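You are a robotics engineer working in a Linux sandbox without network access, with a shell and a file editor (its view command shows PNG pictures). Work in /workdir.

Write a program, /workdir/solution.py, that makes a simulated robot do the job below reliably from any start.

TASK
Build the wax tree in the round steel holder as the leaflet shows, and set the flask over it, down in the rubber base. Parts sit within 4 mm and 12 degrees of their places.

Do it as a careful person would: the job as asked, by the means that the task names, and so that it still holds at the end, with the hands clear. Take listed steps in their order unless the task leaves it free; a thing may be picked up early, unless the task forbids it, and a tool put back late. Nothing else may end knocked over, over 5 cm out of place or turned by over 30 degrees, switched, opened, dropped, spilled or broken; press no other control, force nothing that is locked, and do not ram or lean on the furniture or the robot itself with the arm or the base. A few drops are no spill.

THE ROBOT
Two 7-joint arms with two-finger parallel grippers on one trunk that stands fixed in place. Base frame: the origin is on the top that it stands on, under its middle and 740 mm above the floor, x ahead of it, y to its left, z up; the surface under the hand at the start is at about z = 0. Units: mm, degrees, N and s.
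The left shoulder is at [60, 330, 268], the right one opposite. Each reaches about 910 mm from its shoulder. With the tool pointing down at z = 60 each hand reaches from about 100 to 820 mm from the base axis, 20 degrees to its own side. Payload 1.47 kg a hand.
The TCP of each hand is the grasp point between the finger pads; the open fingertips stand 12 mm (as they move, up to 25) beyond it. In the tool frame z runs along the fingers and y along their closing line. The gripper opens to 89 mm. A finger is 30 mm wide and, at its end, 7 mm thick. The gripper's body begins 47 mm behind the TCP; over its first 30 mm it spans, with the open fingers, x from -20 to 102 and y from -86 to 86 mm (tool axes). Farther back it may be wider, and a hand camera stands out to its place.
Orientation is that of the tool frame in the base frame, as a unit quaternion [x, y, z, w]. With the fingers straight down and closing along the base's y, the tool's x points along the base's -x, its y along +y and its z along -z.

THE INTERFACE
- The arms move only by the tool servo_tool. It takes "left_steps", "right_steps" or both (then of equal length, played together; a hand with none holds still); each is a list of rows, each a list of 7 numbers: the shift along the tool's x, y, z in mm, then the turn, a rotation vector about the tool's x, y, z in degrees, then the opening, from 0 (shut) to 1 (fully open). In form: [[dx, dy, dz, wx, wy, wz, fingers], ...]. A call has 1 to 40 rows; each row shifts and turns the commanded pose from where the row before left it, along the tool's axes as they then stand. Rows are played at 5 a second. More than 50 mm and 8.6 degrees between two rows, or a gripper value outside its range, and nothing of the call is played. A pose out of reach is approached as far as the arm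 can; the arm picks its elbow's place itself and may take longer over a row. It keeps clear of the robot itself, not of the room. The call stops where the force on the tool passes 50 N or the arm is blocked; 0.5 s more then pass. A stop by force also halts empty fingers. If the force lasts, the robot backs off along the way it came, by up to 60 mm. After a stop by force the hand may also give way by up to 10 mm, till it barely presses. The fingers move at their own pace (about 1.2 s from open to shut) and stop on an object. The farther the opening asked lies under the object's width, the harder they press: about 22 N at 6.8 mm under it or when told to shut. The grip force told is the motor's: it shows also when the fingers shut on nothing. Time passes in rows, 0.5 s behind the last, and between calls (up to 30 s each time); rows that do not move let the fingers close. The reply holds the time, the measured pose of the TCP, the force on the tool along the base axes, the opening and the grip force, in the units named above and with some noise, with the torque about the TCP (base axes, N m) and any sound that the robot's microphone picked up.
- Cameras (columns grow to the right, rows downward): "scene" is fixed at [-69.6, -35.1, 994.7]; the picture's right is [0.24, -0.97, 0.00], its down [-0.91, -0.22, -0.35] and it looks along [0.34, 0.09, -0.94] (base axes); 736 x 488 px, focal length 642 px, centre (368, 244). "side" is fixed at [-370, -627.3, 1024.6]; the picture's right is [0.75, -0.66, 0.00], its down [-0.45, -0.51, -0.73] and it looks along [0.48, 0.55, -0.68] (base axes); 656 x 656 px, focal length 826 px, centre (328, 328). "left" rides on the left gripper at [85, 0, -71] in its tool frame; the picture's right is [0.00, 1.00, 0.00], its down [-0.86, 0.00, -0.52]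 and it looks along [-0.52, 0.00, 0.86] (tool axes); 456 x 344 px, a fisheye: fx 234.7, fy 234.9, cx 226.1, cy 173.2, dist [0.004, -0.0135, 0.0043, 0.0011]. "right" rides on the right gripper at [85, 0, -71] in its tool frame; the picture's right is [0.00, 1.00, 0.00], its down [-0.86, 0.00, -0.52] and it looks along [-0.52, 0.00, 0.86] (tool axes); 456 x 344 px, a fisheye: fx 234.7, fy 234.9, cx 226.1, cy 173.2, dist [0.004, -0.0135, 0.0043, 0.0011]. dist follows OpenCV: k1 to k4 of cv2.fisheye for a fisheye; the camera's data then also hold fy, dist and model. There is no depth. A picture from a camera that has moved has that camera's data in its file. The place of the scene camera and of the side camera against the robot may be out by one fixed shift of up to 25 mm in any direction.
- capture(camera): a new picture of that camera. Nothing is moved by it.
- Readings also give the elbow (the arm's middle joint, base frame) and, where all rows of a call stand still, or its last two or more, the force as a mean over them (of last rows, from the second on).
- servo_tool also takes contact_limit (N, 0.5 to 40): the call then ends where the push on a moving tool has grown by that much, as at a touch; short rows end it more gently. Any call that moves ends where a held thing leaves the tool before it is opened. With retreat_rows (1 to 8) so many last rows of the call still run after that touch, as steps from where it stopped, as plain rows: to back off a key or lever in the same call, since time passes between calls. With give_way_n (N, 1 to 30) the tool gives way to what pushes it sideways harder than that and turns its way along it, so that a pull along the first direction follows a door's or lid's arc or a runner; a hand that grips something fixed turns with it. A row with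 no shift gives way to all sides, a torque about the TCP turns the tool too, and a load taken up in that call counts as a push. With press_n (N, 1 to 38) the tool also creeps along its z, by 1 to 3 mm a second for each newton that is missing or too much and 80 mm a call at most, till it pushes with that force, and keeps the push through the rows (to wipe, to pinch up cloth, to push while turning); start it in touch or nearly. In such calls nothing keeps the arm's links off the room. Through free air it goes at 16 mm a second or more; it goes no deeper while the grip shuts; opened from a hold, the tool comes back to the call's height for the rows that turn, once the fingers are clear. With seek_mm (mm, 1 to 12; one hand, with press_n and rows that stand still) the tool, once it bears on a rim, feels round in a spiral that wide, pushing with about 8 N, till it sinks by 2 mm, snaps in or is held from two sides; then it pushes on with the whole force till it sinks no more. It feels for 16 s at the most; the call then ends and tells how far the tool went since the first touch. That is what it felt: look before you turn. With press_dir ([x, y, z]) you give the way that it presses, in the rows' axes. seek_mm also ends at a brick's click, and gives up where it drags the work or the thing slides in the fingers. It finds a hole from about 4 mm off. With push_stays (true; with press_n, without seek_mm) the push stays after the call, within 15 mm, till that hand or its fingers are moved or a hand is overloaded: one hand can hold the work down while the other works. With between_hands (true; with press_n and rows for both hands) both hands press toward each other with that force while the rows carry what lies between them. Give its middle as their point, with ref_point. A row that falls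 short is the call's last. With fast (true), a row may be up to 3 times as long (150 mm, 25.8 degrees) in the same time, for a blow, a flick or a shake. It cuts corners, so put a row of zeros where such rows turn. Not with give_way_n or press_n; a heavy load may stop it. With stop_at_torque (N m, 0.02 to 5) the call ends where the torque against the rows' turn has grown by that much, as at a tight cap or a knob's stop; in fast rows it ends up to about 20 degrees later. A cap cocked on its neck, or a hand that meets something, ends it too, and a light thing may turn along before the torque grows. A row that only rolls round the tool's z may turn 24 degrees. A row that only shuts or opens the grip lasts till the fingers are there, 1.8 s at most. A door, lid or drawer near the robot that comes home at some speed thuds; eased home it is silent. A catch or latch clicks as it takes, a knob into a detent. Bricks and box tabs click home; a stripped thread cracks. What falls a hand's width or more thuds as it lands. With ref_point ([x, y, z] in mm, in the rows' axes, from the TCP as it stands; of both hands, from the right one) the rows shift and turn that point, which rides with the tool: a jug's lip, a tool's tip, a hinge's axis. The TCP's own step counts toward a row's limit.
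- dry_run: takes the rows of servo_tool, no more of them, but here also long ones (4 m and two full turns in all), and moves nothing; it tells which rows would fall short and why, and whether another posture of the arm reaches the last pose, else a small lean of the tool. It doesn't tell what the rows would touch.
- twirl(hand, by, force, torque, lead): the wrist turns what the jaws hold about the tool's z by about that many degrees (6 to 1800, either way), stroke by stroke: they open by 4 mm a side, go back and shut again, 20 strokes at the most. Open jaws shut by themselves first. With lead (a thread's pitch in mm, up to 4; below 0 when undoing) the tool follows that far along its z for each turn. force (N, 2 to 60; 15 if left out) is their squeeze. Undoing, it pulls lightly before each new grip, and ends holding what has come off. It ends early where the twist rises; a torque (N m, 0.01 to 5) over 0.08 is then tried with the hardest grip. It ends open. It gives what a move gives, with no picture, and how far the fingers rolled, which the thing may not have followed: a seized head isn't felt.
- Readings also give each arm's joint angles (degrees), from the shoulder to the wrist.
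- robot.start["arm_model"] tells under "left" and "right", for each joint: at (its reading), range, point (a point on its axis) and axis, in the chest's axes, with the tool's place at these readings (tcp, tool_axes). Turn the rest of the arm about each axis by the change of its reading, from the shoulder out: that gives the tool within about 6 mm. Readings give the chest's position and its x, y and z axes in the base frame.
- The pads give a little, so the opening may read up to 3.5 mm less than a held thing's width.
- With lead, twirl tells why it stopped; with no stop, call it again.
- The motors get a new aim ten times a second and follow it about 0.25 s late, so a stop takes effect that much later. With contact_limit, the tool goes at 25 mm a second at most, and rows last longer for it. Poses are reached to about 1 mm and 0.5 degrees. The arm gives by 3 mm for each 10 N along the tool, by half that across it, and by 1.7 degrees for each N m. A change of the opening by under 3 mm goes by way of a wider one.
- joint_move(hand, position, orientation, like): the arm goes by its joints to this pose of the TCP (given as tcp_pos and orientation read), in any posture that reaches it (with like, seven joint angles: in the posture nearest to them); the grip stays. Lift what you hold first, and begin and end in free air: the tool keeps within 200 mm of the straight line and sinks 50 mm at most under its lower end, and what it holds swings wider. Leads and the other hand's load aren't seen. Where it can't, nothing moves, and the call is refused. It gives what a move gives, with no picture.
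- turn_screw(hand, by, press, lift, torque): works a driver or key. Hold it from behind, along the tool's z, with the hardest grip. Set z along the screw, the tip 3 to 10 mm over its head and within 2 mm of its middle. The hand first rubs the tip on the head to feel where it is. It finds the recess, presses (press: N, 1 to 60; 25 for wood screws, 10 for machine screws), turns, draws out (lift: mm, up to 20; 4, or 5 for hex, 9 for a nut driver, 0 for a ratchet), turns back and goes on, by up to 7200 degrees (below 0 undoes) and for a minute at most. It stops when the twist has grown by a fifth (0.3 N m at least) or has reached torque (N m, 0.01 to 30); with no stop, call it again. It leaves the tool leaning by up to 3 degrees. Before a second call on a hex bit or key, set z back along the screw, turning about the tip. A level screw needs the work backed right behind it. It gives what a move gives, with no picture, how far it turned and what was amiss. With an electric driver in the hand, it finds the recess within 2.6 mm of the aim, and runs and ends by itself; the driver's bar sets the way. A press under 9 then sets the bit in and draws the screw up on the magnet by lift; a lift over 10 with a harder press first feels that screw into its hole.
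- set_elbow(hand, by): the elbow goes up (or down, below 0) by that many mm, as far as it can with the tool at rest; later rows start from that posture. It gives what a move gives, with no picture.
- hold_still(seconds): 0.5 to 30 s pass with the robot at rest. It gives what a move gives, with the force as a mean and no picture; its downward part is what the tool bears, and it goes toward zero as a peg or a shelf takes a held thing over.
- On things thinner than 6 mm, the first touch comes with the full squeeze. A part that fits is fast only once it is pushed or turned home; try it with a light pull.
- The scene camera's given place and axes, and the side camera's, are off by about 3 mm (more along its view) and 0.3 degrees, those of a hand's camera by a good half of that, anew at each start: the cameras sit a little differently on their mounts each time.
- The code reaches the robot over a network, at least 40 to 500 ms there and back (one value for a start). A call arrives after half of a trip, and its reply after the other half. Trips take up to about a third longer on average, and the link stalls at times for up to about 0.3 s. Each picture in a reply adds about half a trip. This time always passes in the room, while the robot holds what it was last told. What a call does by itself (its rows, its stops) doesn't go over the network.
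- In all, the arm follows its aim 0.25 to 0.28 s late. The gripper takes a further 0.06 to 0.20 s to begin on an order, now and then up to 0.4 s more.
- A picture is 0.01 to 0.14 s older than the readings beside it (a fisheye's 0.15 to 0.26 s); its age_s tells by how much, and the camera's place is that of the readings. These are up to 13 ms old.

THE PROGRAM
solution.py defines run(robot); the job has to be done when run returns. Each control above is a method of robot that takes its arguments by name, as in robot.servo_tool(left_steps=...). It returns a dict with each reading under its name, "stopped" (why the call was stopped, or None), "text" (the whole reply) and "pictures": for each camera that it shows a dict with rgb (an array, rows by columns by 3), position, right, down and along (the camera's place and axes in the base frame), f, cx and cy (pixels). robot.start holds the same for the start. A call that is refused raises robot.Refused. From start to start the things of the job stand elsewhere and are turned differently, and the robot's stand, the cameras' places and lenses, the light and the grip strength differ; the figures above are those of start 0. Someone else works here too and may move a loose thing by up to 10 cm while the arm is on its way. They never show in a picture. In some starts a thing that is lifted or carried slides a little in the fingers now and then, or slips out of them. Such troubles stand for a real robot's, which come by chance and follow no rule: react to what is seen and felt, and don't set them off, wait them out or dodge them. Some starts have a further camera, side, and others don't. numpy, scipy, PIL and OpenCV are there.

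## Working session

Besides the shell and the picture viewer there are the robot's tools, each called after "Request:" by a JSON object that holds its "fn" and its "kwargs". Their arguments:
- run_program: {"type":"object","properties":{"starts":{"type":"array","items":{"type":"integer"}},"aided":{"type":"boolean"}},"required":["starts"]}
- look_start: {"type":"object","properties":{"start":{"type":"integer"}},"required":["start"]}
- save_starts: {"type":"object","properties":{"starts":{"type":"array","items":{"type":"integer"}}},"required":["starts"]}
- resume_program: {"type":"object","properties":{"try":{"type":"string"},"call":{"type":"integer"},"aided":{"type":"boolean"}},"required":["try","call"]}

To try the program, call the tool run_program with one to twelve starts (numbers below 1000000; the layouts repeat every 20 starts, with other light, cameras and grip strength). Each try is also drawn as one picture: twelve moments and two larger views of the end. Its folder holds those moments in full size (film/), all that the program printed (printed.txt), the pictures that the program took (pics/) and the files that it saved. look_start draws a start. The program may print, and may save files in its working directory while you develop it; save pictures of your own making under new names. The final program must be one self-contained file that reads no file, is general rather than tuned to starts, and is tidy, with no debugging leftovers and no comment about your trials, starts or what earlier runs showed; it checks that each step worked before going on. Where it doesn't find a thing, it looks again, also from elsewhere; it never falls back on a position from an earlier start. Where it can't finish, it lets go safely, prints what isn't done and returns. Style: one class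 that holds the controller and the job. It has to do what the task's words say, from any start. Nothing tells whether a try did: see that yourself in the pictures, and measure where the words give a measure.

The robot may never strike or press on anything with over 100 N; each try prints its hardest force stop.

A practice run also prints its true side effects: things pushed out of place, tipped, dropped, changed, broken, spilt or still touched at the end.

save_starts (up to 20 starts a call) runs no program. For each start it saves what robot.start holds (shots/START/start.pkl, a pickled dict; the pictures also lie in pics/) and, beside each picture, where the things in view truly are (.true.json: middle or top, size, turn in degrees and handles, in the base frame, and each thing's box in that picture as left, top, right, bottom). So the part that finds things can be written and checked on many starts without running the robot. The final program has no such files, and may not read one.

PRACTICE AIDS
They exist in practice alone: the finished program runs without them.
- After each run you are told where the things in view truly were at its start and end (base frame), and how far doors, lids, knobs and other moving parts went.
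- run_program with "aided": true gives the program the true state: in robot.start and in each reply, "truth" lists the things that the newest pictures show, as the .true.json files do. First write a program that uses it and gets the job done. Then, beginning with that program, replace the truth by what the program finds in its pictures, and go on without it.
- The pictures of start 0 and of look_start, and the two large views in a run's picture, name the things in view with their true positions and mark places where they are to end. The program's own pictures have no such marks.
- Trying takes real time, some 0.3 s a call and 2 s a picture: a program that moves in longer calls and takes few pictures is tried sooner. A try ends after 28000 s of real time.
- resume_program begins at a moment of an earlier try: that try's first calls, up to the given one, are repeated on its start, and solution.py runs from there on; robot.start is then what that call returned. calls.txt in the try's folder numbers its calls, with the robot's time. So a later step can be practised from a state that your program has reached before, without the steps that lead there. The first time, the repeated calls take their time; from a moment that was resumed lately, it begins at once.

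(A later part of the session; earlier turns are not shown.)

```bash
cd /workdir; cat src/3_vision.py src/4_motion.py
```

```text
# ---------------------------------------------------------------- pictures

# The colours of the things as ratios to the colour of the mat.
COLOURS = {"red": (1.05, 0.35, 0.37), "purple": (0.76, 0.45, 0.95), "blue": (0.41, 0.72, 1.08),
           "olive": (0.56, 0.49, 0.37), "black": (0.43, 0.35, 0.41), "wood": (1.4, 0.95, 0.78)}
# Places of the cameras for an overview of the mat, with the hand's yaw and tilt.
STATIONS = {"right": [(370, -20, 330, 180, -10), (440, -70, 270, 180, -15), (440, -260, 270, 150, -15),
                      (290, -270, 270, 180, 0), (230, -130, 270, 180, 5)],
            "left": [(230, 110, 270, 180, 5), (300, 300, 270, 180, 5), (340, 400, 270, -140, -10),
                     (490, 380, 420, 180, -30), (440, 320, 270, -170, -15), (440, 120, 270, 180, -15),
                     (400, 200, 400, -150, -10)]}


def given_camera(picture):
    u, _, vt = np.linalg.svd(np.array([picture["right"], picture["down"], picture["along"]]).T)
    return pose(u @ vt, picture["position"])


def make_view(picture, hand, camera, screens):
    """A picture with its camera; screens are the poses and boxes of the hands that may hide things."""
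    rgb = np.asarray(picture["rgb"], np.float32)
    smooth = cv2.GaussianBlur(rgb, (0, 0), 2)[::4, ::4].reshape(-1, 3)
    smooth = smooth[smooth.min(1) > 25]
    green = smooth[:, 1] ** 2 / (smooth[:, 0] * smooth[:, 2])
    mat = np.median(smooth[green > np.percentile(green, 80)], axis=0)
    return SimpleNamespace(
        hand=hand, screens=screens, camera=camera, maps={}, open=None,
        focal=np.array([picture["f"], picture["fy"]]), dist=tuple(picture["dist"]),
        centre=np.array([picture["cx"], picture["cy"]]), colour=(rgb / mat).astype(np.float32))


def seen_from(view, T):
    """The same view in the frame to which T leads."""
    screens = [(T @ S, boxes) for S, boxes in view.screens]
    return SimpleNamespace(**vars(view) | {"camera": T @ view.camera, "screens": screens})


def behind(view, T, boxes):
    """The same view without what these boxes hide."""
    return SimpleNamespace(**vars(view) | {"screens": [*view.screens, (T, boxes)], "open": None})


def stretch(view, t):
    (k1, k2, k3, k4), s = view.dist, t * t
    return 1 + s * (k1 + s * (k2 + s * (k3 + s * k4)))


def project(view, points):
    P = (points - view.camera[:3, 3]) @ view.camera[:3, :3]
    r = np.hypot(P[..., :1], P[..., 1:2]) + 1e-9
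    t = np.minimum(np.arctan2(r, P[..., 2:]), 1.5)
    return view.centre + view.focal * P[..., :2] * (t * stretch(view, t) / r)


def sight_lines(view, pixels):
    xy = (np.asarray(pixels, float) - view.centre) / view.focal
    t = d = norm(xy, axis=-1, keepdims=True) + 1e-9
    for _ in range(5):
        t = d / stretch(view, t)
    return np.concatenate([xy / d * np.sin(t), np.cos(t)], -1) @ view.camera[:3, :3].T


def at_height(view, pixel, z):
    eye, line = view.camera[:3, 3], sight_lines(view, pixel)
    return eye + line * (z - eye[2]) / min(line[2], -0.05)


def sample(image, pixels, how=cv2.INTER_LINEAR):
    pixels = np.asarray(pixels, np.float32)
    return cv2.remap(image, pixels[..., 0], pixels[..., 1], how)


def hidden(eye, points, T, boxes):
    """Which points lie behind boxes that stand at T."""
    lines = T[:3, :3].T @ (points - eye).T + 1e-9
    low, high = (boxes - (eye - T[:3, 3]) @ T[:3, :3]).transpose(1, 2, 0)[..., None] / lines[:, None]
    enter, leave = np.minimum(low, high).max(0), np.maximum(low, high).min(0)
    return ((enter < leave) & (enter > 0) & (enter < 1)).any(0)


def in_sight(view, points, screens=()):
    """Which points lie inside the picture with nothing of the robot before them."""
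    pixels = project(view, points)
    seen = ((pixels > 4) & (pixels < np.array(view.colour.shape[1::-1]) - 5)).all(1)
    seen &= norm(pixels - view.centre, axis=1) < 228
    for screen in (*view.screens, *screens):
        seen &= ~hidden(view.camera[:3, 3], points, *screen)
    return seen


def open_area(view):
    """The pixels that show the table rather than a hand."""
    if view.open is None:
        height, width = view.colour.shape[:2]
        pixels = np.stack(np.meshgrid(np.arange(2, width, 4), np.arange(2, height, 4)), -1)
        lines = sight_lines(view, pixels.reshape(-1, 2))
        far = view.camera[:3, 3] + lines * view.camera[2, 3] / np.maximum(-lines[:, 2:], 0.2)
        seen = in_sight(view, far).reshape(pixels.shape[:2]).astype(np.uint8)
        view.open = cv2.resize(cv2.erode(seen, np.ones((3, 3))), (width, height)) > 0
    return view.open


def silhouette(model, pixels, margin):
    """The model's area in four times the picture's fineness, its corner, and the hulls' borders."""
    corner = np.floor(pixels.min(0)) - margin
    width, height = (np.ceil(pixels.max(0)) + margin + 1 - corner).astype(int)
    mask, borders = np.zeros((4 * height, 4 * width), np.uint8), []
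    fine = np.round(((pixels - corner) * 4 + 1.5) * 16).astype(np.int32)
    for hull in model.hulls:
        borders.append(hull[cv2.convexHull(fine[hull], returnPoints=False)[:, 0]])
        cv2.fillConvexPoly(mask, fine[borders[-1]], 1, cv2.LINE_8, 4)
    return mask, corner, borders


def outline(view, model, T):
    """Model points on the visible outline, and the outward direction in the picture at each."""
    pixels = project(view, apply(T, model.points))
    mask, corner, borders = silhouette(model, pixels, 4)
    a = np.concatenate(borders + model.rims)
    b = np.concatenate([np.append(k[1:], k[0]) for k in borders + model.rims])
    sides = pixels[b] - pixels[a]
    lengths = norm(sides, axis=1) + 1e-9
    way = np.concatenate([[0], np.cumsum(lengths)])
    stops = np.arange(0.75, way[-1], 1.5)
    k = np.searchsorted(way, stops) - 1
    share = ((stops - way[k]) / lengths[k])[:, None]
    normals = sides[k, ::-1] * [1, -1] / lengths[k, None]
    outer = np.ones(len(k), bool)
    for out in (0.6, 2):
        probe = (pixels[a[k]] + sides[k] * share + out * normals - corner) * 4 + 2
        outer &= mask[probe[:, 1].astype(int), probe[:, 0].astype(int)] == 0
    outer |= k >= sum(map(len, borders))
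    points = (model.points[a[k]] * (1 - share) + model.points[b[k]] * share)[outer]
    seen = in_sight(view, apply(T, points))
    return points[seen], normals[outer][seen]


def edge_offsets(view, pixels, normals, reach, colour):
    """How far along each normal the picture shows the thing's edge, and how clearly."""
    s = np.arange(-reach - 2, reach + 2.1, 0.5)
    profiles = sample(view.colour, pixels[:, None] + s[:, None] * normals[:, None], cv2.INTER_CUBIC)
    slopes = 2 * gaussian_filter1d(profiles, 1.2, axis=1, order=1)
    if colour in COLOURS:
        contrast = profiles[:, -4:].mean(1) - COLOURS[colour]
        slope = np.einsum("nsc,nc->ns", slopes, contrast) / (norm(contrast, axis=1)[:, None] + 0.15)
    elif colour == "steel" and reach >= 3:
        # Bare metal has many edges of light; only its border with the mat is one of hue.
        green = np.log(profiles.clip(0.05)) @ [-0.5, 1, -0.5]
        slope = 4 * gaussian_filter1d(green, 1.6, axis=1, order=1)
    else:
        slope = norm(slopes, axis=2)
    k = (slope * np.exp(-0.5 * (s / reach) ** 2))[:, 4:-4].argmax(1) + 4
    rows = np.arange(len(k))
    for _ in range(2):
        k += (slope[rows, k + 1] > slope[rows, k]).astype(int) - (slope[rows, k - 1] > slope[rows, k])
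    before, peak, after = slope[rows, k - 1], slope[rows, k], slope[rows, k + 1]
    bend = np.minimum(before - 2 * peak + after, -1e-6)
    return s[k] + 0.5 * np.clip(0.5 * (before - after) / bend, -1, 1), np.clip(peak / 0.1, 0, 1) ** 2


def edge_equations(view, thing, reach):
    """Linear equations for a shift and turn of the thing and of the camera, from its edges."""
    model = SHAPES[thing.kind]
    points, normals = outline(view, model, thing.T)
    if len(points) < 12:
        return None
    P = apply(thing.T, points)
    pixels = project(view, P)
    offsets, weights = edge_offsets(view, pixels, normals, reach, model.colour)
    G = ((project(view, P + 0.1 * np.eye(3)[:, None]) - pixels) * normals).sum(2).T / 0.1
    by_thing = np.hstack([G, np.radians(np.cross(P - apply(thing.T, model.middle), G))])
    G, P = G @ view.camera[:3, :3], apply(inv(view.camera), P)
    return by_thing, -np.hstack([G, np.radians(np.cross(P, G))]), offsets, weights


def fit(things, views, slacks, reaches=(3, 2, 1.5, 1.5), cameras=()):
    """Moves the things, each within its slack, so that their outlines meet the pictures' edges.

    The mounts of the named cameras are fitted too; their corrections are returned.
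    """
    slack = np.concatenate([*slacks, *[[1.5] * 3 + [0.2] * 3] * len(cameras)])
    moved, mounts = np.zeros(len(slack)), {hand: np.eye(4) for hand in cameras}
    for reach in reaches:
        blocks = []
        for (k, thing), view in itertools.product(enumerate(things), views):
            equations = edge_equations(view, thing, reach)
            if equations:
                J = np.zeros((len(equations[2]), len(slack) // 6, 6))
                J[:, k] = equations[0]
                if view.hand in cameras:
                    J[:, len(things) + cameras.index(view.hand)] = equations[1]
                blocks.append((J.reshape(len(J), -1), *equations[2:]))
        if not blocks:
            break
        J, offsets, weights = map(np.concatenate, zip(*blocks))
        step = np.zeros(len(slack))
        for _ in range(4):
            w = weights / (1 + ((offsets - J @ step) / (reach / 3)) ** 2) / (reach / 2) ** 2
            step = np.linalg.solve(J.T * w @ J + np.diag(slack ** -2.0),
                                   J.T @ (w * offsets) - moved / slack ** 2)
        moved += step
        steps = step.reshape(-1, 2, 3)
        for thing, (shift, spin) in zip(things, steps):
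            middle = apply(thing.T, SHAPES[thing.kind].middle)
            thing.T = pose(turn(spin), middle + shift) @ shifted(thing.T, -middle)
        for hand, (shift, spin) in zip(cameras, steps[len(things):]):
            mounts[hand] = mounts[hand] @ pose(turn(spin), shift)
            for view in views:
                if view.hand == hand:
                    view.camera = view.camera @ pose(turn(spin), shift)
    return mounts


def agreement(views, thing):
    """The share of the thing's outline that lies on clear edges."""
    found = [e for e in (edge_equations(view, thing, 1.5) for view in views) if e]
    return np.mean([np.mean(e[3] * np.exp(-e[2] ** 2)) for e in found] or [0])


def best_fit(kind, starts, views, slack):
    """The pose that the views give a thing; the later starting poses serve where the first fits badly."""
    trials = []
    for T in starts:
        trial = new_thing(kind, T)
        fit([trial], views, [slack], (4, 3, 2, 1.5, 1.5))
        trials.append((agreement(views, trial) - 0.1 * bool(trials), trial.T))
        if trials[0][0] > 0.5:
            break
    return max(trials, key=lambda trial: trial[0])[1]


def turns_of(thing):
    """Starting poses for a fit: a runner may have spun on its axis."""
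    return [thing.T @ pose(rz(a)) for a in (0, 12, -12, 24, -24, 36)[:6 if thing.kind == "runner" else 1]]


def colour_map(view, colour):
    """For each pixel how far it shows the colour, from 0 to 1."""
    if not view.maps:
        red, green, blue = cv2.split(np.log(cv2.GaussianBlur(view.colour, (0, 0), 0.6) + 0.06))
        yellow = 0.585 * (red - green) - 0.81 * (blue - green)
        pink = 0.81 * (red - green) + 0.585 * (blue - green)
        olive, dark = (cv2.morphologyEx(cv2.GaussianBlur(m, (0, 0), 0.5), cv2.MORPH_TOPHAT,
                                        np.ones((19, 19))) for m in (np.maximum(yellow, -0.02), -blue))
        warm = ((yellow > 0.25) & (pink > 0.12) & (green > -1.5)).astype(np.uint8)
        warm = cv2.dilate(cv2.erode(warm, np.ones((3, 3))), np.ones((9, 9)))
        neutral = (0.2 - abs(yellow)) / 0.08
        tests = {
            "olive": [(olive - 0.025) / 0.07, (dark - 0.05) / 0.2, (0.3 - 0.24 * warm - pink) / 0.06,
                      (green + 2.1) / 0.4],
            "red": [(pink - 0.28) / 0.2, yellow / 0.15, (red + 1.8) / 0.3],
            "purple": [(pink - 0.28) / 0.2, -yellow / 0.1, (blue + 1.6) / 0.3],
            "blue": [(-yellow - 0.1) / 0.2, (0.3 - pink) / 0.2, (blue + 1.6) / 0.3],
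            "wood": [(yellow - 0.15) / 0.1, (pink - 0.03) / 0.08, (0.45 - pink) / 0.1],
            "black": [(pink - 0.03) / 0.1, (-0.2 - green) / 0.2, (0.4 - pink) / 0.1],
            "steel": [np.maximum(pink - 0.1, blue / 3 - 0.15) / 0.08, neutral, (green + 0.6) / 0.3],
            "grey": [pink / 0.06, neutral, (0.2 - green) / 0.3]}
        view.maps = {name: np.clip(np.min(test, axis=0), 0, 1).astype(np.float32)
                     for name, test in tests.items()}
        rubber = ((abs(yellow) < 0.07) & (pink > 0.13) & (green < -0.6) & (green > -1.6)).astype(np.uint8)
        rubber = cv2.dilate(cv2.erode(rubber, np.ones((5, 5))), np.ones((35, 35))) > 0
        lit = np.min([(yellow - 0.13) / 0.06, (0.09 - pink) / 0.04, (green + 0.6) / 0.2], axis=0)
        by_hue = np.minimum((yellow - 0.06) / 0.08, (0.14 - 0.06 * warm * (green > -0.5) - pink) / 0.06)
        view.maps["olive"] = np.where(rubber, by_hue, np.maximum(view.maps["olive"], lit)).clip(0, 1).astype(np.float32)
    return view.maps[colour]


def find_circles(views, radius, z):
    """The likeliest centres of a level circle of edges."""
    grid = np.stack(np.meshgrid(np.arange(-20.0, 700, 2.5), np.arange(-480.0, 600, 2.5), [z]), -1)[:, :, 0]
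    dy, dx = np.mgrid[-30:31, -30:31] * 2.5
    ring = np.exp(-0.5 * ((np.hypot(dx, dy) - radius) / 2.5) ** 2)
    ring, twice = ring / ring.sum(), 2 * np.arctan2(dy, dx)
    sums = np.zeros((3, *grid.shape[:2]))
    for view in views:
        pixels = project(view, grid)
        image = cv2.GaussianBlur(sample(np.log(view.colour + 0.1), pixels), (0, 0), 0.8)
        valid = sample(open_area(view).astype(np.float32), pixels) > 0.99
        valid &= norm(grid - view.camera[:3, 3], axis=2) < 2.5 * (view.camera[2, 3] - z)
        gy, gx = np.gradient(image, axis=(0, 1))
        xx, xy, yy = (np.einsum("ijc,ijc->ij", a, b) for a, b in ((gx, gx), (gx, gy), (gy, gy)))
        sums += valid * np.array([xx - yy, 2 * xy, xx + yy + 0.003]) / (xx + yy + 0.003)
    votes = cv2.filter2D(sums[0], -1, ring * np.cos(twice)) + cv2.filter2D(sums[1], -1, ring * np.sin(twice))
    votes /= cv2.filter2D(sums[2], -1, ring) + 0.7
    peaks = (votes == cv2.dilate(votes, np.ones((15, 15)))) & (votes > 0.1)
    return grid[peaks][np.argsort(-votes[peaks])[:5]] * [1, 1, 0]


def likeness(view, kind, T, search=1):
    """How well a thing's area and its colour in the picture agree, and the pose where they do best."""
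    model = SHAPES[kind]
    mask, corner, _ = silhouette(model, project(view, apply(T, model.points)), 4)
    area = cv2.resize(mask.astype(np.float32), None, fx=0.25, fy=0.25, interpolation=cv2.INTER_AREA)
    around = cv2.dilate((area > 0.2).astype(np.float32), np.ones((3, 3)), iterations=3)
< truncated lines 295-316 >
            eyes = np.array([view.camera[:3, 3] for view in views])
            lines = np.array([apply(found, model.middle) for found in poses]) - eyes
            across = np.eye(3) - np.einsum("ni,nj,n->nij", lines, lines, norm(lines, axis=1) ** -2)
            point = np.linalg.solve(across.sum(0), np.einsum("nij,nj->i", across, eyes))
            miss = norm(np.einsum("nij,nj->ni", across, point - eyes), axis=1).mean()
            trials.append((np.mean(scores) - 0.02 * miss, shifted(T, point - place)))
    return [T for _, T in sorted(trials, key=lambda trial: -trial[0])[:count]]


def dark_spot(view, place, reach):
    """The middle of the small hole near a place on a level face, or None."""
    steps = np.arange(-reach - 6, reach + 6.1, 0.25)
    grid = place + np.stack(np.meshgrid(steps, steps, [0]), -1)[:, :, 0]
    image = np.log(sample(view.colour[..., 0], project(view, grid), cv2.INTER_CUBIC).clip(0) + 0.1)
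    depth = (cv2.GaussianBlur(image, (0, 0), 14) - cv2.GaussianBlur(image, (0, 0), 6))[24:-24, 24:-24]
    _, best, _, (column, row) = cv2.minMaxLoc(depth)
    spot, smooth = grid[row + 24, column + 24], cv2.GaussianBlur(image, (0, 0), 3)
    round_about = sample(smooth, circle(20, 0, n=12)[None, :, :2] + [column + 24, row + 24])
    alone = np.sort(round_about[0])[1] > smooth[row + 24, column + 24] + 0.15
    return spot if best > 0.1 and alone and abs(spot - place).max() < reach else None


def covered(view, things, margin=0):
    """The pixels on which the things appear."""
    mask = np.zeros(view.colour.shape[:2], np.uint8)
    for thing in things:
        model = SHAPES[thing.kind]
        pixels = np.round(project(view, apply(thing.T, model.points))).astype(np.int32)
        for hull in model.hulls:
            cv2.fillConvexPoly(mask, cv2.convexHull(pixels[hull]), 1)
    return cv2.dilate(mask, np.ones((2 * margin + 1,) * 2)) > 0


class Setback(Exception):
    """A step did not work out; the job looks again and tries once more."""


class WaxTreeJob:
    # ------------------------------------------------------------ state and readings

    def __init__(self, robot):
        self.robot = robot
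        self.readings = robot.start
        self.aim = {hand: self.tool(hand) for hand in HANDS}
        self.jaws = {hand: min(self.opening(hand), 89) for hand in HANDS}
        self.load, self.trail = {hand: None for hand in HANDS}, {hand: [] for hand in HANDS}
        self.mount = {hand: inv(self.tool(hand)) @ given_camera(robot.start["pictures"][hand])
                      for hand in HANDS}
        self.things, self.tree, self.holes, self.lost = [], {}, [], {}
        self.failed, self.awkward, self.vain_searches, self.shaken = [], [], 0, False
        self.holder, self.leaflet = np.array([290.0, -20, 0]), 183
        self.random = np.random.default_rng(0)
        self.furnish(None)

    def tool(self, hand):
        R = Rotation.from_quat(self.readings[hand + "_orientation"]).as_matrix()
        return pose(R, self.readings[hand + "_tcp_pos"])

    def joints(self, hand):
        return np.array(self.readings[hand + "_joint angles"], float)

    def opening(self, hand):
        return self.readings[hand + "_gripper_width"]

    # ------------------------------------------------------------ free room

    def furnish(self, holder):
        """Sets up what stands fixed; until the holder is found, at its nearest possible place."""
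        x, y = (225, -85) if holder is None else holder[:2]
        self.walls = np.array([x + 400, y + 553])
        slope = np.linspace(0, 1, 36)[:, None] * [165, 0, 262]
        edge = np.outer(np.arange(y - 760, y + (400 if holder is None else 245), 9.0), Y)
        leaflets = (edge[:, None] + slope).reshape(-1, 3) + (x + self.leaflet) * X
        side = 50 if holder is None else y
        neighbour = box_skin((x - 150, side - 560, 0), (x + 190, side - 345, 85), 10)
        mast = [turned_skin([(52, 0), (52, 100)], 6), box_skin(*MAST_PLATE[0], 6),
                turned_skin([(26, 120), (26, 900)], 20), box_skin((-300, 0, 120), (-40, 0, 900), 45)]
        feet = [turned_skin([(65, 0), (65, 14), (50, 14)], 6) + SHOULDER * [1, side, 0] for side in (1, -1)]
        self.fixed = np.concatenate([leaflets, neighbour, *mast, *feet])
        self.survey_room()

    def room_without(self, thing):
        return np.concatenate([self.fixed, *(skin_of(t) for t in self.things if t is not thing)])

    def survey_room(self):
        """Gathers the points that the arms must keep clear of."""
        self.room = self.room_without(None)
        self.tall = cKDTree(self.room[self.room[:, 2] > 48])

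    def arm_gaps(self, hand, q, other, opening):
        """The spare room of an arm in each posture, with the other arm in the given one."""
        C = forward(hand, q)[1]
        arm = (LINK > 0) & (LINK < 6)
        room = self.tall.query(C[:, arm], distance_upper_bound=120)[0]
        room = np.minimum(room, C[:, arm, 2] - 45) - RADIUS[arm]
        walls = (self.walls - C[:, LINK > 0, :2]).min(2) - WALL_RADIUS[LINK > 0]
        rear = C[:, LINK > 4, 0] + 170
        i, j = np.nonzero((LINK - LINK[:, None] > 2) & (LINK[:, None] < 4))
        itself = norm(C[:, i] - C[:, j], axis=2) - RADIUS[i] - RADIUS[j] - 6 * (LINK[i] > 0) * (LINK[j] == 6)
        itself -= FINGERS[j] * max(0, 0.65 * (opening - 28))
        D = forward(OTHER[hand], other)[1][0]
        apart = norm(C[:, 5:, None] - D, axis=3) - RADIUS[5:, None] - RADIUS - 30 * (LINK > 0)
        return np.min([room.min(1) - 8, walls.min(1), rear.min(1), itself.min(1), apart.min((1, 2))], axis=0)

    @staticmethod
    def hand_gaps(T, boxes, points):
        """The spare room of boxes that ride on a tool pose, against points and the table."""
        tips = apply(T, corners(boxes))
        low, high = tips.min((0, 1)) - 25, tips.max((0, 1)) + 25
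        near = points[((points > low) & (points < high)).all(1)]
        return np.minimum(box_gaps(boxes, apply(inv(T), near)), tips[..., 2].min(1))

    def postures(self, hand, T, opening):
        """The free postures for a tool pose and what each costs, the best first."""
        q = inverse(hand, T)
        cost = 0.1 * (np.maximum(0, abs(q - EASY) - EASY_SPAN) ** 2).sum(1)
        cost += 0.1 * np.maximum(0, abs(q[:, 0] + q[:, 2]) - 115) ** 2
        cost += abs(q) @ [0.1, 0, 0.2, 0, 0.3, 0, 0] + 0.3 * abs(q - self.joints(hand)).max(1)
        q, cost = q[cost < 400], cost[cost < 400]
        if not len(q):
            return q, cost
        gap = self.arm_gaps(hand, q, PARKED, opening)
        cost += 3 * np.maximum(0, 25 - gap) + 0.3 * max(0, MIRROR[hand][1, 1] * T[1, 3] - 120)
        order = [k for k in np.argsort(cost) if gap[k] > 0]
        return q[order], cost[order]

    @staticmethod
    def posture_near(hand, T, like):
        q = inverse(hand, T, spare=2)
        if len(q):
            best = q[norm(q - like, axis=1).argmin()]
            return best if abs(best - like).max() < 45 else None
        return None

    # ------------------------------------------------------------ long moves

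    def carried_boxes(self, hand):
        boxes, load = hand_boxes(self.opening(hand)), self.load[hand]
        if load is None:
            return boxes
        return np.concatenate([boxes, bounds(skin_of(load))])

    def spare_room(self, hand, q):
        """For each posture in turn: the room above things not yet seen, for the arm, and for the hand."""
        boxes, tools = self.carried_boxes(hand), forward(hand, q)[0]
        floor = 150 if "flask" in self.missing() else 60
        above = (tools[:, 2, :3] @ corners(boxes).reshape(-1, 3).T).min(1) + tools[:, 2, 3] - floor
        gaps = self.arm_gaps(hand, q, self.joints(OTHER[hand]), self.opening(hand))
        for T, height, gap in zip(tools, above, gaps):
            yield height, gap, self.hand_gaps(T, boxes, self.room).min() - 20

    def advance_to(self, hand, a, b, ends):
        """The farthest free posture on the straight way from a to b; less room is asked near the ends."""
        length = norm(np.diff(forward(hand, np.linspace(a, b, 9))[1], axis=0), axis=2).max(1).sum()
        q = np.linspace(a, b, int(length / 18) + 3)
        away = norm(forward(hand, q)[1][:, None, LINK == 6] - ends.centres[:, LINK == 6], axis=3).max(2)
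        asked = np.minimum(0, (ends.gaps + away[..., None] / 10 - 2).min(1))
        for k, gaps in enumerate(self.spare_room(hand, q)):
            if (gaps < asked[k]).any():
                return q[max(0, k - 2)]
        return b

    def waypoints(self, hand, trees):
        """Postures for two trees to grow towards in turn: over their roots first, then at random."""
        roots = [tree[0][0] for tree in trees]
        for lift, root in itertools.product((45, 110, 190), roots):
            yield self.posture_near(hand, shifted(forward(hand, root)[0][0], lift * Z), root)
        for q in (PARKED, *self.trail[hand][-3:]):
            yield from (q, q)
        for tree in 250 * trees:
            mixed = np.choose(self.random.integers(3, size=7), [*roots, PARKED])
            centre = tree[self.random.integers(len(tree))][-1] if self.random.random() < 0.6 else mixed
            yield np.clip(self.random.normal(centre, self.random.uniform(8, 35)), LOW + 5, HIGH - 5)

    def route(self, hand, goal):
        """Postures that lead freely from the present one to the goal, or None."""
        both = np.array([self.joints(hand), goal])
        ends = SimpleNamespace(centres=forward(hand, both)[1], gaps=np.array(list(self.spare_room(hand, both))))

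        def grow(tree, target):
            branch = min(tree, key=lambda way: norm(way[-1] - target))
            q = self.advance_to(hand, branch[-1], target, ends)
            if q is target or abs(q - branch[-1]).max() > 2:
                tree.append([*branch, q])
                return q
            return None

        trees = [[both[0]]], [[goal]]
        for k, target in enumerate(itertools.chain([both[0]], self.waypoints(hand, trees))):
            reached = None if target is None else grow(trees[1 - k % 2], target)
            if reached is not None and grow(trees[k % 2], reached) is reached:
                return self.shortened(hand, trees[0][-1] + trees[1][-1][-2::-1], ends)
        return None

    def shortened(self, hand, way, ends):
        """The postures of a way without the first and those that can be passed by."""
        if len(way) == 1:
            return []
        for k in range(len(way) - 1, 0, -1):
            if k == 1 or self.advance_to(hand, way[0], way[k], ends) is way[k]:
                return [way[k], *self.shortened(hand, way[k:], ends)]

    def follow_route(self, hand, way):
        if way is None:
            raise Setback(f"there is no free way for the {hand} arm")
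        for q in way:
            self.trail[hand].append(self.joints(hand))
            self.swing(hand, self.joints(hand), q)

    def swing(self, hand, a, b):
        """One leg by the joints, halved until it is near a straight line and the robot accepts it."""
        T = forward(hand, np.linspace(a, b, 13))[0]
        P = T[:, :3, 3]
        bow = norm(P - np.linspace(P[0], P[-1], 13), axis=1).max()
        if bow < 50 and P[:, 2].min() > min(P[0, 2], P[-1, 2]) - 35:
            with contextlib.suppress(self.robot.Refused):
                self.readings = self.robot.joint_move(
                    hand=hand, position=P[-1].tolist(), like=b.tolist(),
                    orientation=Rotation.from_matrix(T[-1, :3, :3]).as_quat().tolist())
                self.aim[hand] = self.tool(hand) if self.readings["stopped"] else T[-1]
                if self.readings["stopped"]:
                    raise Setback(f"the {hand} arm was stopped on its way")
                return
        if abs(a - b).max() > 16:
            self.swing(hand, a, (a + b) / 2)
            self.swing(hand, (a + b) / 2, b)
        elif self.slide(hand, T[-1]) or not alike(self.tool(hand), T[-1], 5, 3):
            raise Setback(f"the {hand} arm refused a move")

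    def travel(self, hand, goal, then=()):
        """Goes to a posture. The other arm makes way for it and for the postures to follow."""
        other = OTHER[hand]
        room = self.arm_gaps(hand, np.array([goal, *then]), self.joints(other), 0).min()
        way = self.route(hand, goal) if room > 0 or self.is_parked(other) else None
        if way is None and not self.is_parked(other):
            self.park(other)
            way = self.route(hand, goal)
        try:
            self.follow_route(hand, way)
        except Setback:
            self.failed.append((hand, forward(hand, [goal, *then][-1])[0][0]))
            raise

    def is_parked(self, hand):
        return abs(self.joints(hand) - PARKED).max() < 3

    def park(self, hand):
        if not self.is_parked(hand):
            self.follow_route(hand, self.route(hand, PARKED))

    # ------------------------------------------------------------ short moves

    def rows(self, hand, start, T, step):
        spin, shift = turn_vector(start[:3, :3].T @ T[:3, :3]), T[:3, 3] - start[:3, 3]
        n = int(min(36, max(1, np.ceil(norm(shift) / step), np.ceil(norm(spin) / 8))))
        return [[*((start[:3, :3] @ turn(spin * k / n)).T @ shift / n).tolist(),
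                 *(spin / n).tolist(), float(self.jaws[hand] / 89)] for k in range(n)]

    def slide(self, hand, T, step=20, still=0, **options):
        """A straight move; tells whether it was stopped on the way."""
        rows = self.rows(hand, self.aim[hand], T, step)
        rows += [[0] * 6 + rows[-1][6:]] * still
        self.readings = self.robot.servo_tool(**{hand + "_steps": rows}, **options)
        stopped = bool(self.readings["stopped"])
        astray = norm(self.tool(hand)[:3, 3] - T[:3, 3]) > 3
        self.aim[hand] = self.tool(hand) if stopped or astray else T
        return stopped

    def steer(self, hand, T, point):
        """A careful straight move, corrected for where a point of the tool frame has come to be."""
        if self.slide(hand, T, step=10, contact_limit=4):
            return True
        for _ in range(3):
            error = apply(T, point) - apply(self.tool(hand), point)
            if norm(error[:2]) > 0.6:
                self.slide(hand, shifted(self.aim[hand], error * [0.5, 0.5, 0]))
        return False

    def press(self, hand, force, shift, **options):
        """Keeps a push straight down while the hand shifts or feels round."""
        start = self.aim[hand]
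        rows = self.rows(hand, start, shifted(start, shift), 3)
        self.readings = self.robot.servo_tool(**{hand + "_steps": rows + [[0] * 6 + rows[-1][6:]] * 4}, **options,
                                              press_n=force, press_dir=(-start[2, :3]).tolist())
        self.aim[hand] = self.tool(hand)

    def set_jaws(self, hand, opening, still=1):
        self.jaws[hand] = float(np.clip(opening, 0, 89))
        self.slide(hand, self.aim[hand], still=still)
```

```bash
cd /workdir; cat src/5_stock.py src/6_look.py
```

```text
    # ------------------------------------------------------------ finding the things

    def all_of(self, kind):
        return [thing for thing in self.things if thing.kind == kind]

    def forget(self, thing):
        self.things = [other for other in self.things if other is not thing]

    def give_up(self, thing):
        """Notes that a thing is no longer where it was, nor is what it carried."""
        self.forget(thing)
        self.tree = {name: part for name, part in self.tree.items() if part is not thing}
        self.lost[thing.kind] = middle_of(thing) * [1, 1, 0]
        for seat in SEATS:
            if seat.name in self.tree and seat.on not in self.tree:
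                self.give_up(self.tree[seat.name])

    def on_table(self, place, beyond=0):
        """Whether a place belongs to this job, rather than to the leaflet or the job next door."""
        x, y = place[:2] - self.holder[:2]
        robot = min(norm(place[:2] - foot) - radius for *foot, radius in FOOTPRINTS)
        return robot > 0 and -345 < y < 560 and -50 < place[0] and x < (self.leaflet + beyond if y < 245 else 400)

    def ground(self, kind, place):
        """The height of what a thing at this place stands on."""
        for thing in self.things:
            x, y, _ = apply(inv(thing.T), place)
            if thing.kind in ("rack", "block") and kind not in ROUND and kind != "rack":
                if (np.abs([x, y]) < SHAPES[thing.kind].points.max(0)[:2]).all():
                    return 14.2
            elif thing.kind == "base" and kind not in ROUND and np.hypot(x, y) < 50:
                return thing.T[2, 3] + 5
        return 4 if kind != "holder" and norm(place[:2] - self.holder[:2]) < 55 else 0

    def resting(self, kind, R, place):
        """The pose of a thing that rests in this attitude with its middle over the place."""
        model, ground = SHAPES[kind], self.ground(kind, place)
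        in_hole = kind in RINGS and R[2, 2] > 0.9 and ground > 10
        height = (IN_RACK if in_hole else ground) - (model.points @ R[2]).min()
        return pose(R, [*(place - R @ model.middle)[:2], height])

    def sightings(self, thing, views):
        """The nearest few views that show the thing unhidden."""
        model = SHAPES[thing.kind]
        points, middle = apply(thing.T, model.skin[::len(model.skin) // 40]), middle_of(thing)
        share, reach = (0.55, 520) if model.size > 50 else (0.85, 400)
        screens = [(other.T, SCREENS[other.kind]) for other in self.things if other.kind in SCREENS
                   and other.kind != thing.kind and (other.kind == "flask" or other.T[2, 3] > middle[2])]
        ranked = [(norm(view.camera[:3, 3] - middle), in_sight(view, points, screens).mean(), view)
                  for view in views]
        ranked = sorted((r for r in ranked if r[0] < reach and r[1] > share), key=lambda r: r[0] / r[1] ** 2)
        return [view for _, _, view in ranked[:4]]

    def settle(self, thing, views):
        """Fits a thing to the views that show it, and scores how well it agrees with them."""
        views = self.sightings(thing, views)
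        if not views:
            return
        kind, middle = thing.kind, SHAPES[thing.kind].middle
        if kind == "rack" and not thing.fixed:
            starts = [thing.T, *(likeness(view, kind, thing.T, 20)[1] for view in views)]
            thing.T = max(starts, key=lambda T: score_of(views, kind, T))
        if thing.leans:
            self.fit_leaning(thing, views[:3] + thing.views, [likeness(views[0], kind, thing.T, 6)[1]])
        else:
            fit([thing], views, [FLAT], (6, 4, 3, 2, 1.5) if SHAPES[kind].size > 50 else (4, 2.5, 1.5))
            if thing.T[2, 2] < 0.7 and self.touches(thing) and likeness(views[0], kind, thing.T, 3)[0] > 0.5:
                starts = [shifted(thing.T @ pose(turn(lean), middle) @ pose(p=-middle), 5 * Z)
                          for lean in (0 * X, 22 * X, -22 * X, 22 * Z, -22 * Z)]
                self.fit_leaning(thing, views[:3] + thing.views,
                                 [likeness(views[0], kind, T, 6)[1] for T in (thing.T, *starts)])
        thing.score = score_of(views, kind, thing.T)

    def touches(self, thing):
        skin = skin_of(thing)
        others = [skin_of(other) for other in self.things if other is not thing
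                  and norm(middle_of(other) - middle_of(thing)) < SHAPES[other.kind].size + 30]
        if not others:
            return False
        others = np.concatenate(others)
        others = others[others[:, 2] > skin[:, 2].min() + 2, :2]
        return len(others) > 0 and cKDTree(others).query(skin[:, :2])[0].min() < 1.5

    def fit_leaning(self, thing, views, starts):
        """Fits a part that may rest on another in any attitude, from several starting poses."""
        trials = [new_thing(thing.kind, T) for T in starts]
        for trial in trials:
            fit([trial], views, [FREE], (3, 2, 1.5, 1.5))
            if len(views) == 1:
                self.drop_along(trial, middle_of(trial) - views[0].camera[:3, 3])
        best = max(trials, key=lambda trial: agreement(views, trial))
        if thing.leans or agreement(views, best) > agreement(views, thing) + 0.03:
            thing.T, thing.leans = best.T, True

    def drop_along(self, thing, line):
        """Moves a thing along a line of sight until its lowest point is on the ground."""
        lowest = min(skin_of(thing), key=lambda point: point[2])
        thing.T = shifted(thing.T, line * (self.ground(thing.kind, lowest) - lowest[2]) / line[2])

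    def guess(self, view, pixel, colour, views):
        """The thing that best explains a patch of colour."""
        trials = []
        for kind, model in SHAPES.items():
            if model.colour != colour or kind == "block":
                continue
            in_rack = self.ground(kind, at_height(view, pixel, 33)) > 10
            stances = [(0, model.period)] * bool(kind != "signet" or in_rack)
            stances += [(LYING[kind], 360 if model.period else 180)] if kind in LYING else []
            for lean, span in stances:
                place = at_height(view, pixel, 5 if lean else model.middle[2] + IN_RACK * (kind in RINGS))
                search = int(min(20, 3 + 80 * model.size / norm(place - view.camera[:3, 3])))
                poses = [self.resting(kind, rz(yaw) @ rx(lean), place) for yaw in np.arange(0, span + 1, 14.4)]
                score, T = max((likeness(view, kind, T, search) for T in poses), key=lambda r: r[0])
                T = self.resting(kind, T[:3, :3], apply(T, model.middle))
                trials.append((score - 0.06 * (lean > 0 and kind != "signet"), kind, T))
        found = []
        for score, kind, T in sorted(trials, key=lambda r: -r[0])[:3]:
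            if score > max(0.5, max(r[0] for r in trials) - 0.15):
                found.append(new_thing(kind, likeness(view, kind, T, 4)[1]))
                self.settle(found[-1], views)
        if all(thing.score < 0.85 for thing in found):
            found += filter(None, (self.guess_freely(view, pixel, kind, views) for kind in self.sought(colour)))
        return max(found, key=lambda t: t.score + 0.04 * t.T[2, 2] * (not t.leans), default=None)

    def sought(self, colour):
        """The kinds of small parts of a colour that have been seen before and are now missing."""
        return [kind for kind in self.missing()
                if kind in self.lost and kind not in ROUND and SHAPES[kind].colour == colour]

    def guess_freely(self, view, pixel, kind, views):
        """A part in whatever attitude explains a patch well from several sides, or None."""
        place = at_height(view, pixel, self.ground(kind, at_height(view, pixel, 20)) + 12)
        aloft = [at_height(view, pixel, z) for z in (40, 65, 90)]
        colour = SHAPES[kind].colour
        place = max([place, *(p for p in aloft if norm((p - self.holder)[:2]) < 50)], key=lambda p: sum(
            sample(colour_map(seen, colour), project(seen, p + circle(10, 0)[None])).mean() for seen in views))
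        thing = new_thing(kind, pose(p=place - SHAPES[kind].middle))
        views = [seen for seen in self.sightings(thing, views)[:3] if norm(seen.camera[:3, 3] - place) < 300]
        if len(views) < 2:
            return None
        thing.leans = True
        self.fit_leaning(thing, views, likely_poses(kind, place, views))
        thing.score = score_of(views, kind, thing.T) - 0.05
        return thing if thing.score > 0.62 and agreement(views, thing) > 0.4 else None

    def admit(self, thing, confirmed):
        """Adds a newly seen thing; where that makes one too many, the least certain one goes."""
        same_colour = [t for t in self.things if SHAPES[t.kind].colour == SHAPES[thing.kind].colour]
        if not self.on_table(middle_of(thing), 45 * (thing.score > 0.78)) or any(
                norm(middle_of(t) - middle_of(thing)) < 10 for t in same_colour):
            return
        x, y, _ = skin_of(thing).max(0) - self.holder
        if x > self.leaflet and y < 245 and thing.score > 0.78:
            self.leaflet = x
            self.furnish(self.holder)
        x, y, z = middle_of(thing) - self.holder
        thing.vague = thing.score < 0.8 and self.is_roofed() and np.hypot(x, y) < 52 and z < 32
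        self.things.append(thing)
        confirmed.append(thing)
        held = sum(load is not None and load.kind == thing.kind for load in self.load.values())
        if len(self.all_of(thing.kind)) + held > COUNTS[thing.kind]:
            def certainty(t):
                distance = norm(middle_of(t) - middle_of(thing))
                return t.score if distance > 140 or any(t is c for c in confirmed) else 0.5 + distance / 4000
            self.forget(min((t for t in self.all_of(thing.kind) if not t.fixed), key=certainty))

    def find_round(self, kind, views):
        found = []
        for place in find_circles(views, *ROUND[kind]):
            trial = new_thing(kind, pose(p=place))
            self.settle(trial, views)
            edges = agreement(self.sightings(trial, views), trial)
            if trial.score > 0.5 and edges > 0.38 and (kind == "holder" or self.on_table(trial.T[:3, 3])):
                found.append((trial.score + edges, trial))
        if found:
            self.things.append(max(found, key=lambda entry: entry[0])[1])

    def patches(self, view, colour, centre, radius):
        """Patches of a colour that no known thing explains, each with its distance from the camera."""
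        sought = bool(self.sought(colour))
        deceptive = ["flask", "runner", "band"] + ["base"] * (not sought) if colour == "olive" else []
        known = [t for t in self.things if SHAPES[t.kind].colour == colour or t.kind in deceptive]
        mask = (colour_map(view, colour) > 0.5) & open_area(view) & ~covered(view, known, 3)
        mask = cv2.morphologyEx(mask.astype(np.uint8), cv2.MORPH_CLOSE, np.ones((3, 3)))
        _, _, stats, pixels = cv2.connectedComponentsWithStats(mask)
        for area, pixel in zip(stats[1:, 4], pixels[1:]):
            place = at_height(view, pixel, 12)
            distance = norm(place - view.camera[:3, 3])
            large = area * (distance / view.focal[0]) ** 2 > (4000 if colour == "wood" else 45)
            near = distance < 430 and norm((place - centre)[:2]) < radius and self.on_table(place, 45 * sought)
            if large and near and in_sight(view, place + circle(7, 0, n=6)).all():
                yield distance, pixel

    def take_stock(self, views, centre=np.zeros(3), radius=np.inf):
        """Checks the loose things round a place against the views, and adds those that are new."""
        confirmed = []
        for thing in [t for t in self.things if not t.fixed and not t.vague]:
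            near = norm((middle_of(thing) - centre)[:2]) < radius + SHAPES[thing.kind].size
            if near and self.sightings(thing, views):
                self.settle(thing, views)
                if thing.score < 0.5 and agreement(self.sightings(thing, views), thing) < 0.42:
                    self.give_up(thing)
                thing.score = max(thing.score, 0.6)
                confirmed.append(thing)
        for kind in ("flask", "base"):
            if not self.all_of(kind) and not any(t and t.kind == kind for t in self.load.values()):
                self.find_round(kind, views)
        for colour in ("wood", "red", "purple", "blue", "olive"):
            seeds = [(*patch, view) for view in views for patch in self.patches(view, colour, centre, radius)]
            for _, pixel, view in sorted(seeds, key=lambda seed: seed[0]):
                known = [t for t in self.things if SHAPES[t.kind].colour == colour and t.kind != "block"]
                if not any(norm(project(view, middle_of(t)) - pixel) < 9 for t in known):
                    thing = self.guess(view, pixel, colour, views)
                    if thing and thing.score > 0.55:
                        self.admit(thing, confirmed)
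        self.survey_room()
    # ------------------------------------------------------------ looking

    def view(self, hand):
        picture = self.robot.capture(camera=hand)["pictures"][hand]
        screens = [(self.tool(h), hand_boxes(self.opening(h))[:9 if h == hand else None]) for h in HANDS]
        return make_view(picture, hand, self.tool(hand) @ self.mount[hand], [*screens, (pose(), MAST_PLATE)])

    def look(self, hand):
        self.readings = self.robot.hold_still(seconds=0.5)
        return self.view(hand)

    def aimed(self, hand, point, distance, yaw, tilt, off=20):
        """The tool pose whose camera sees a point at this distance, `off` degrees from the fingers' way."""
        R = tool_axes(yaw, tilt)
        return pose(R, point - R @ (distance * ry(-off) @ Z + self.mount[hand][:3, 3]))

    def viewpoint(self, hand, T):
        """The best posture for a picture and its cost, which is infinite where there is none."""
        if self.hand_gaps(T, hand_boxes(89), self.room).min() > 15:
            for q, cost in zip(*self.postures(hand, T, 89)):
                return q, cost
        return None, np.inf

    def look_from(self, hand, poses):
        """The views from those of the tool poses that the arm can reach."""
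        views = []
        for T in poses:
            q = self.viewpoint(hand, T)[0]
            if q is not None:
                with contextlib.suppress(Setback):
                    self.travel(hand, q)
                    if self.jaws[hand] < 89:
                        self.set_jaws(hand, 89)
                    views.append(self.look(hand))
        return views

    def outlooks(self, point, distance, tilts, off):
        """The tool poses from which an empty hand sees a point, the easiest first."""
        options, hands = [], [hand for hand in HANDS if not self.load[hand]]
        for hand, yaw, tilt in itertools.product(hands, np.arange(self.random.uniform(0, 45), 360, 45), tilts):
            T = self.aimed(hand, point, distance, yaw, tilt, off)
            cost = self.viewpoint(hand, T)[1] + 40 * self.is_parked(hand) + 40 * (tilt < 0)
            eye = (T @ self.mount[hand])[:3, 3]
            if cost < np.inf and not hidden(eye, point + circle(20, 0, n=6), pose(), MAST_PLATE).any():
                options.append((cost, hand, T, eye))
        return sorted(options, key=lambda option: option[0])

    def look_round(self, point, count, distance=180):
        """Views of a point from clearly different sides; from higher up while the tall flask is not found."""
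        views, distance = [], max(distance, 310 * ("flask" in self.missing()))
        for farther, tilts, off, wanted in ((0, (10, -15), 20, count), (50, (25, 0, -25), 38, min(count, 2))):
            for _, hand, T, eye in self.outlooks(point, distance + farther, tilts, off) if len(views) < wanted else ():
                if len(views) < wanted and all(angle(eye - point, view.camera[:3, 3] - point) > 33 for view in views):
                    views += self.look_from(hand, [T])
        return views

    def overview(self, hand, stations):
        return self.look_from(hand, [self.aimed(hand, np.array(s[:3], float), 0, *s[3:]) for s in stations])

    def find_holder(self):
        views = []
        for hand, stations in itertools.product(("right", "left"), (slice(0, 2), slice(2, 5))):
            views += self.overview(hand, STATIONS[hand][stations])
            self.find_round("holder", views)
            if self.things:
                self.tree["holder"] = holder = self.things[0]
                holder.fixed, self.holder = True, holder.T[:3, 3]
                self.things.append(new_thing("block", pose(p=self.holder + BLOCK_PLACE), fixed=True))
                self.furnish(self.holder)
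                return views
        raise Setback("the holder is not to be seen")

    def calibrate(self, views):
        """Corrects the mounts of both cameras from views of the holder; tells whether the views then agree."""
        holder = self.tree["holder"]
        near = [t for t in self.things if not t.fixed and not t.leans and t.score > 0.7
                and t.kind not in ("flask", "rack") and norm(middle_of(t) - self.holder) < 200]
        for things, reaches in (([holder], (9, 6, 4, 3, 2)), ([holder, *near], (2.5, 2, 1.5, 1.5))):
            for hand, change in fit(things, views, [FLAT] * len(things), reaches, HANDS).items():
                self.mount[hand] = self.mount[hand] @ change
        self.holder = holder.T[:3, 3]
        return all(agreement([view for view in views if view.hand == hand], holder) > 0.55 for hand in HANDS)

    def survey(self):
        """Finds the holder and the parts, and calibrates the hands' cameras on them."""
        self.park("left")
        views = self.find_holder() + self.overview("right", STATIONS["right"][2:])
        views += self.overview("left", STATIONS["left"])
        self.take_stock(views)
        if "flask" in self.missing():
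            self.search()
        close = []
        for turned in (0, 30):
            for hand, side in (("left", -1), ("right", 1)):
                close += self.look_from(hand, [
                    self.aimed(hand, self.holder + 5 * Z, 185, side * (yaw + turned), tilt, off) for yaw, tilt, off in
                    ((-90, -20, 20), (-90, 25, 15), (180, 0, 15), (90, -20, 20), (90, 25, 15))])
            if self.calibrate(close):
                break
        self.take_stock(close, self.holder, 130)
        self.search()
        self.find_holes()

    def missing(self):
        held = [load.kind for load in self.load.values() if load]
        return [kind for kind, count in COUNTS.items()
                if kind != "rack" and len(self.all_of(kind)) + held.count(kind) < count]

    def search(self):
        """Looks for what is missing: where it was last, round the holder, then all over the mat."""
        last = [self.lost[kind] for kind in self.missing() if kind in self.lost]
        spots = [(place, 3, 230) for place in (*last, self.holder + 20 * Z)]
        spots += [(np.array([x, y, 0.0]), 1, 260)
                  for y, x in itertools.product((20, 200, 380, 500, -160, -300), (420, 260, 110, 570))
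                  if x < 500 or y > 300]
        for place, count, distance in spots:
            if self.missing():
                known = list(self.things)
                self.take_stock(self.look_round(place, count, distance), place, 250)
                for thing in [t for t in self.loose() if t.score < 0.85 and all(t is not k for k in known)]:
                    self.examine(thing)
        if self.missing() and self.is_roofed():
            self.look_under_tree()

    def is_roofed(self):
        """Whether a runner stands over the rubber base."""
        return any(norm((runner.T[:3, 3] - self.holder)[:2]) < 10 and runner.T[2, 3] > 20
                   for runner in self.all_of("runner"))

    def look_under_tree(self):
        """Notes a missing part whose colour shows under the runner, though its pose cannot be told there."""
        views = self.look_round(self.holder + 15 * Z, 4)
        for kind in self.missing():
            for view in views:
                for _, pixel in self.patches(view, SHAPES[kind].colour, self.holder, 50):
                    if kind in LYING and kind in self.missing():
                        T = self.resting(kind, rx(LYING[kind]), at_height(view, pixel, 14))
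                        self.things.append(new_thing(kind, T))
                        self.things[-1].vague = True

    def examine(self, thing):
        """Finds a thing anew from close by, from several sides."""
        place = middle_of(thing)
        views = self.look_round(place, 3, 150 + SHAPES[thing.kind].size * 2)
        if thing.vague or self.sightings(thing, views):
            self.forget(thing)
            self.lost[thing.kind] = place * [1, 1, 0]
        self.take_stock(views, place, 60)
        if thing.vague and thing.kind in self.missing() and self.is_roofed():
            self.things.append(thing)
        for other in self.loose():
            if norm(middle_of(other) - place) < 40:
                other.views, other.examined = views, True

    def spots_of(self, holes, view, reach):
        """For each of the rack's holes that nothing hides, by its number: where the view shows it, or None."""
        view = self.unhidden(view, self.all_of("rack")[0], ())
        clear = ~covered(view, [thing for thing in self.things if thing.kind != "rack"], 6)
        return {k: dark_spot(view, hole, reach) for k, hole in enumerate(holes)
                if in_sight(view, hole + circle(6, 0, n=6)).all()
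                and clear[tuple(project(view, hole).astype(int)[::-1])]}

    def find_holes(self):
        """Finds the empty holes of the rack from close by."""
        for rack in self.all_of("rack"):
            views, rack.fixed = self.look_round(middle_of(rack), 2, 210), False
            self.take_stock(views, middle_of(rack), 130)
        for rack in self.all_of("rack"):
            found, self.holes = [self.spots_of(apply(rack.T, RACK_HOLES), view, 4.5) for view in views], []
            for k in range(len(RACK_HOLES)):
                spots = [spots[k] for spots in found if spots.get(k) is not None]
                if spots and np.ptp(spots, axis=0).max() < 2.5:
                    self.holes.append(np.mean(spots, axis=0))
            rack.fixed = len(self.holes) > 0

    def follow_rack(self, place, view):
        """Follows the loose rack by its holes near a place, and tells how far it has shifted there."""
        holes = [hole for hole in self.holes if norm((hole - place)[:2]) < 85]
        spots = self.spots_of(holes, view, 6)
        found = [(spot - holes[k], (20 + norm(holes[k] - place)) ** -2) for k, spot in spots.items() if spot is not None]
        if len(found) < len(spots) / 2 - 0.5:
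            self.holes, self.all_of("rack")[0].fixed = [], False
            raise Setback("the rack has moved")
        shift = sum((by * weight for by, weight in found), 0 * X) / (sum(weight for _, weight in found) + 1e-9)
        self.holes = [hole + shift for hole in self.holes]
        for rack in self.all_of("rack"):
            rack.T = shifted(rack.T, shift)
        return shift

    def unhidden(self, view, part, others):
        """The view without what the held part and the higher of the other parts hide of this one."""
        for other in others:
            if other.T[2, 3] > part.T[2, 3] + 1 and other.kind != "runner":
                view = behind(view, other.T, SHAPES[other.kind].boxes)
        for hand, load in self.load.items():
            if load:
                view = behind(view, self.tool(hand) @ load.T, SHAPES[load.kind].boxes)
        return view

    def refit(self, name, *views):
        """Follows a part of the tree that has shifted or turned; tells how well the views agree with it."""
        part = self.tree[name]
        views = [self.unhidden(view, part, self.tree.values()) for view in views]
        T = best_fit(part.kind, turns_of(part), views, SEATED)
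        if part.kind == "base":
            T = shifted(T, 0.6 * (self.holder - T[:3, 3]) * [1, 1, 0])
        self.follow(name, T)
        return agreement(views, part)

    def follow(self, name, T):
        """Notes a new pose for a part of the tree and the rings on it."""
        change, self.tree[name].T = T @ inv(self.tree[name].T), T
        for seat in SEATS:
            if seat.on == name and seat.radius and seat.name in self.tree:
                self.tree[seat.name].T = change @ self.tree[seat.name].T
        self.survey_room()

    def stance(self, name, *views):
        """How far a part of the tree is tipped, and how well the views then agree with it."""
        trial = new_thing(self.tree[name].kind, self.tree[name].T)
        views = [self.unhidden(view, trial, self.tree.values()) for view in views]
        fit([trial], views, [ROCKING], (5, 4, 3, 2, 1.5))
        return angle(trial.T[:3, 2], Z), agreement(views, trial)

    def confirm(self, seat, views):
        """Whether the views show a part standing in its seat; if not, it counts as lost."""
        part = self.tree[seat.name]
        lean, edges = (0, 1) if part.kind in (*ROUND, *RINGS) else self.stance(seat.name, *views)
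        seen = max(likeness(view, part.kind, part.T, 4)[0] for view in views)
        if lean > 13 or edges < 0.26 or seen < (0.55 if seat in self.top_seats() else 0.3):
            self.give_up(part)
        return seat.name in self.tree

    def top_seats(self):
        """The filled seats that lie open to view: those from the flask or the highest runner on."""
        seats = [seat for seat in SEATS if seat.name in self.tree]
        return seats[max([0] + [k for k, seat in enumerate(seats) if seat.kind in ("runner", "flask")]):]

    def gauge(self, hand, views):
        """The held part's pose in the tool frame, from views in that frame; one view keeps its height."""
        load = self.load[hand]
        frame = pose(ry(heading(load.T[[2, 0], 2])))
        starts, slack = turns_of(load), load.hold.slack * np.array([1, 1, 0.01, 1, 1, 1])
        if len(views) > 1:
            middle, slack = middle_of(load), load.hold.slack
            starts += [pose(ry(swing), middle + shift) @ shifted(load.T, -middle) for swing, shift in
                       itertools.product((0, 9, -9, 20, -20), (0 * X, 4 * X, -4 * X, 4 * Z, -4 * Z))][1:]
        return frame @ best_fit(load.kind, inv(frame) @ starts, [seen_from(v, inv(frame)) for v in views], slack)

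    def show(self, hand):
        """Measures the grip with both cameras, in two postures."""
        load, views = self.load[hand], []
        self.park(OTHER[hand])
        for q in SHOWN[[0, 2 if load.hold.slack == BY_EDGES else 1]]:
            self.travel(hand, q)
            self.check_held(hand)
            views += [seen_from(view, inv(self.tool(hand))) for view in (self.look(hand), self.view(OTHER[hand]))]
        T = self.gauge(hand, views)
        if agreement(views, new_thing(load.kind, T)) < 0.34:
            load.setbacks = HOPELESS
            raise Setback(f"the {load.kind} is not held as it should be")
        load.T, load.unsure = shifted(T, GAUGE_OFFSET), False

    def check_grip(self, hand, view):
        """Makes sure by the hand's own camera that the part has not slid in the fingers."""
        load, eye = self.load[hand], self.mount[hand][:3, 3]
        T = self.gauge(hand, [seen_from(view, inv(self.tool(hand)))])
        points = np.outer([1, load.hold.slack == BY_EDGES], SHAPES[load.kind].middle)
        slid = max(np.radians(angle(a - eye, b - eye)) * norm(a - eye)
                   for a, b in zip(apply(T, points), apply(load.T, points)))
        if slid > 1.3 and load.kind not in ROUND and load.setbacks < 2:
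            load.unsure = True
            raise Setback(f"the {load.kind} has slid in the fingers")
        if load.hold.slack == BY_SHAFT:
            load.T = T
```

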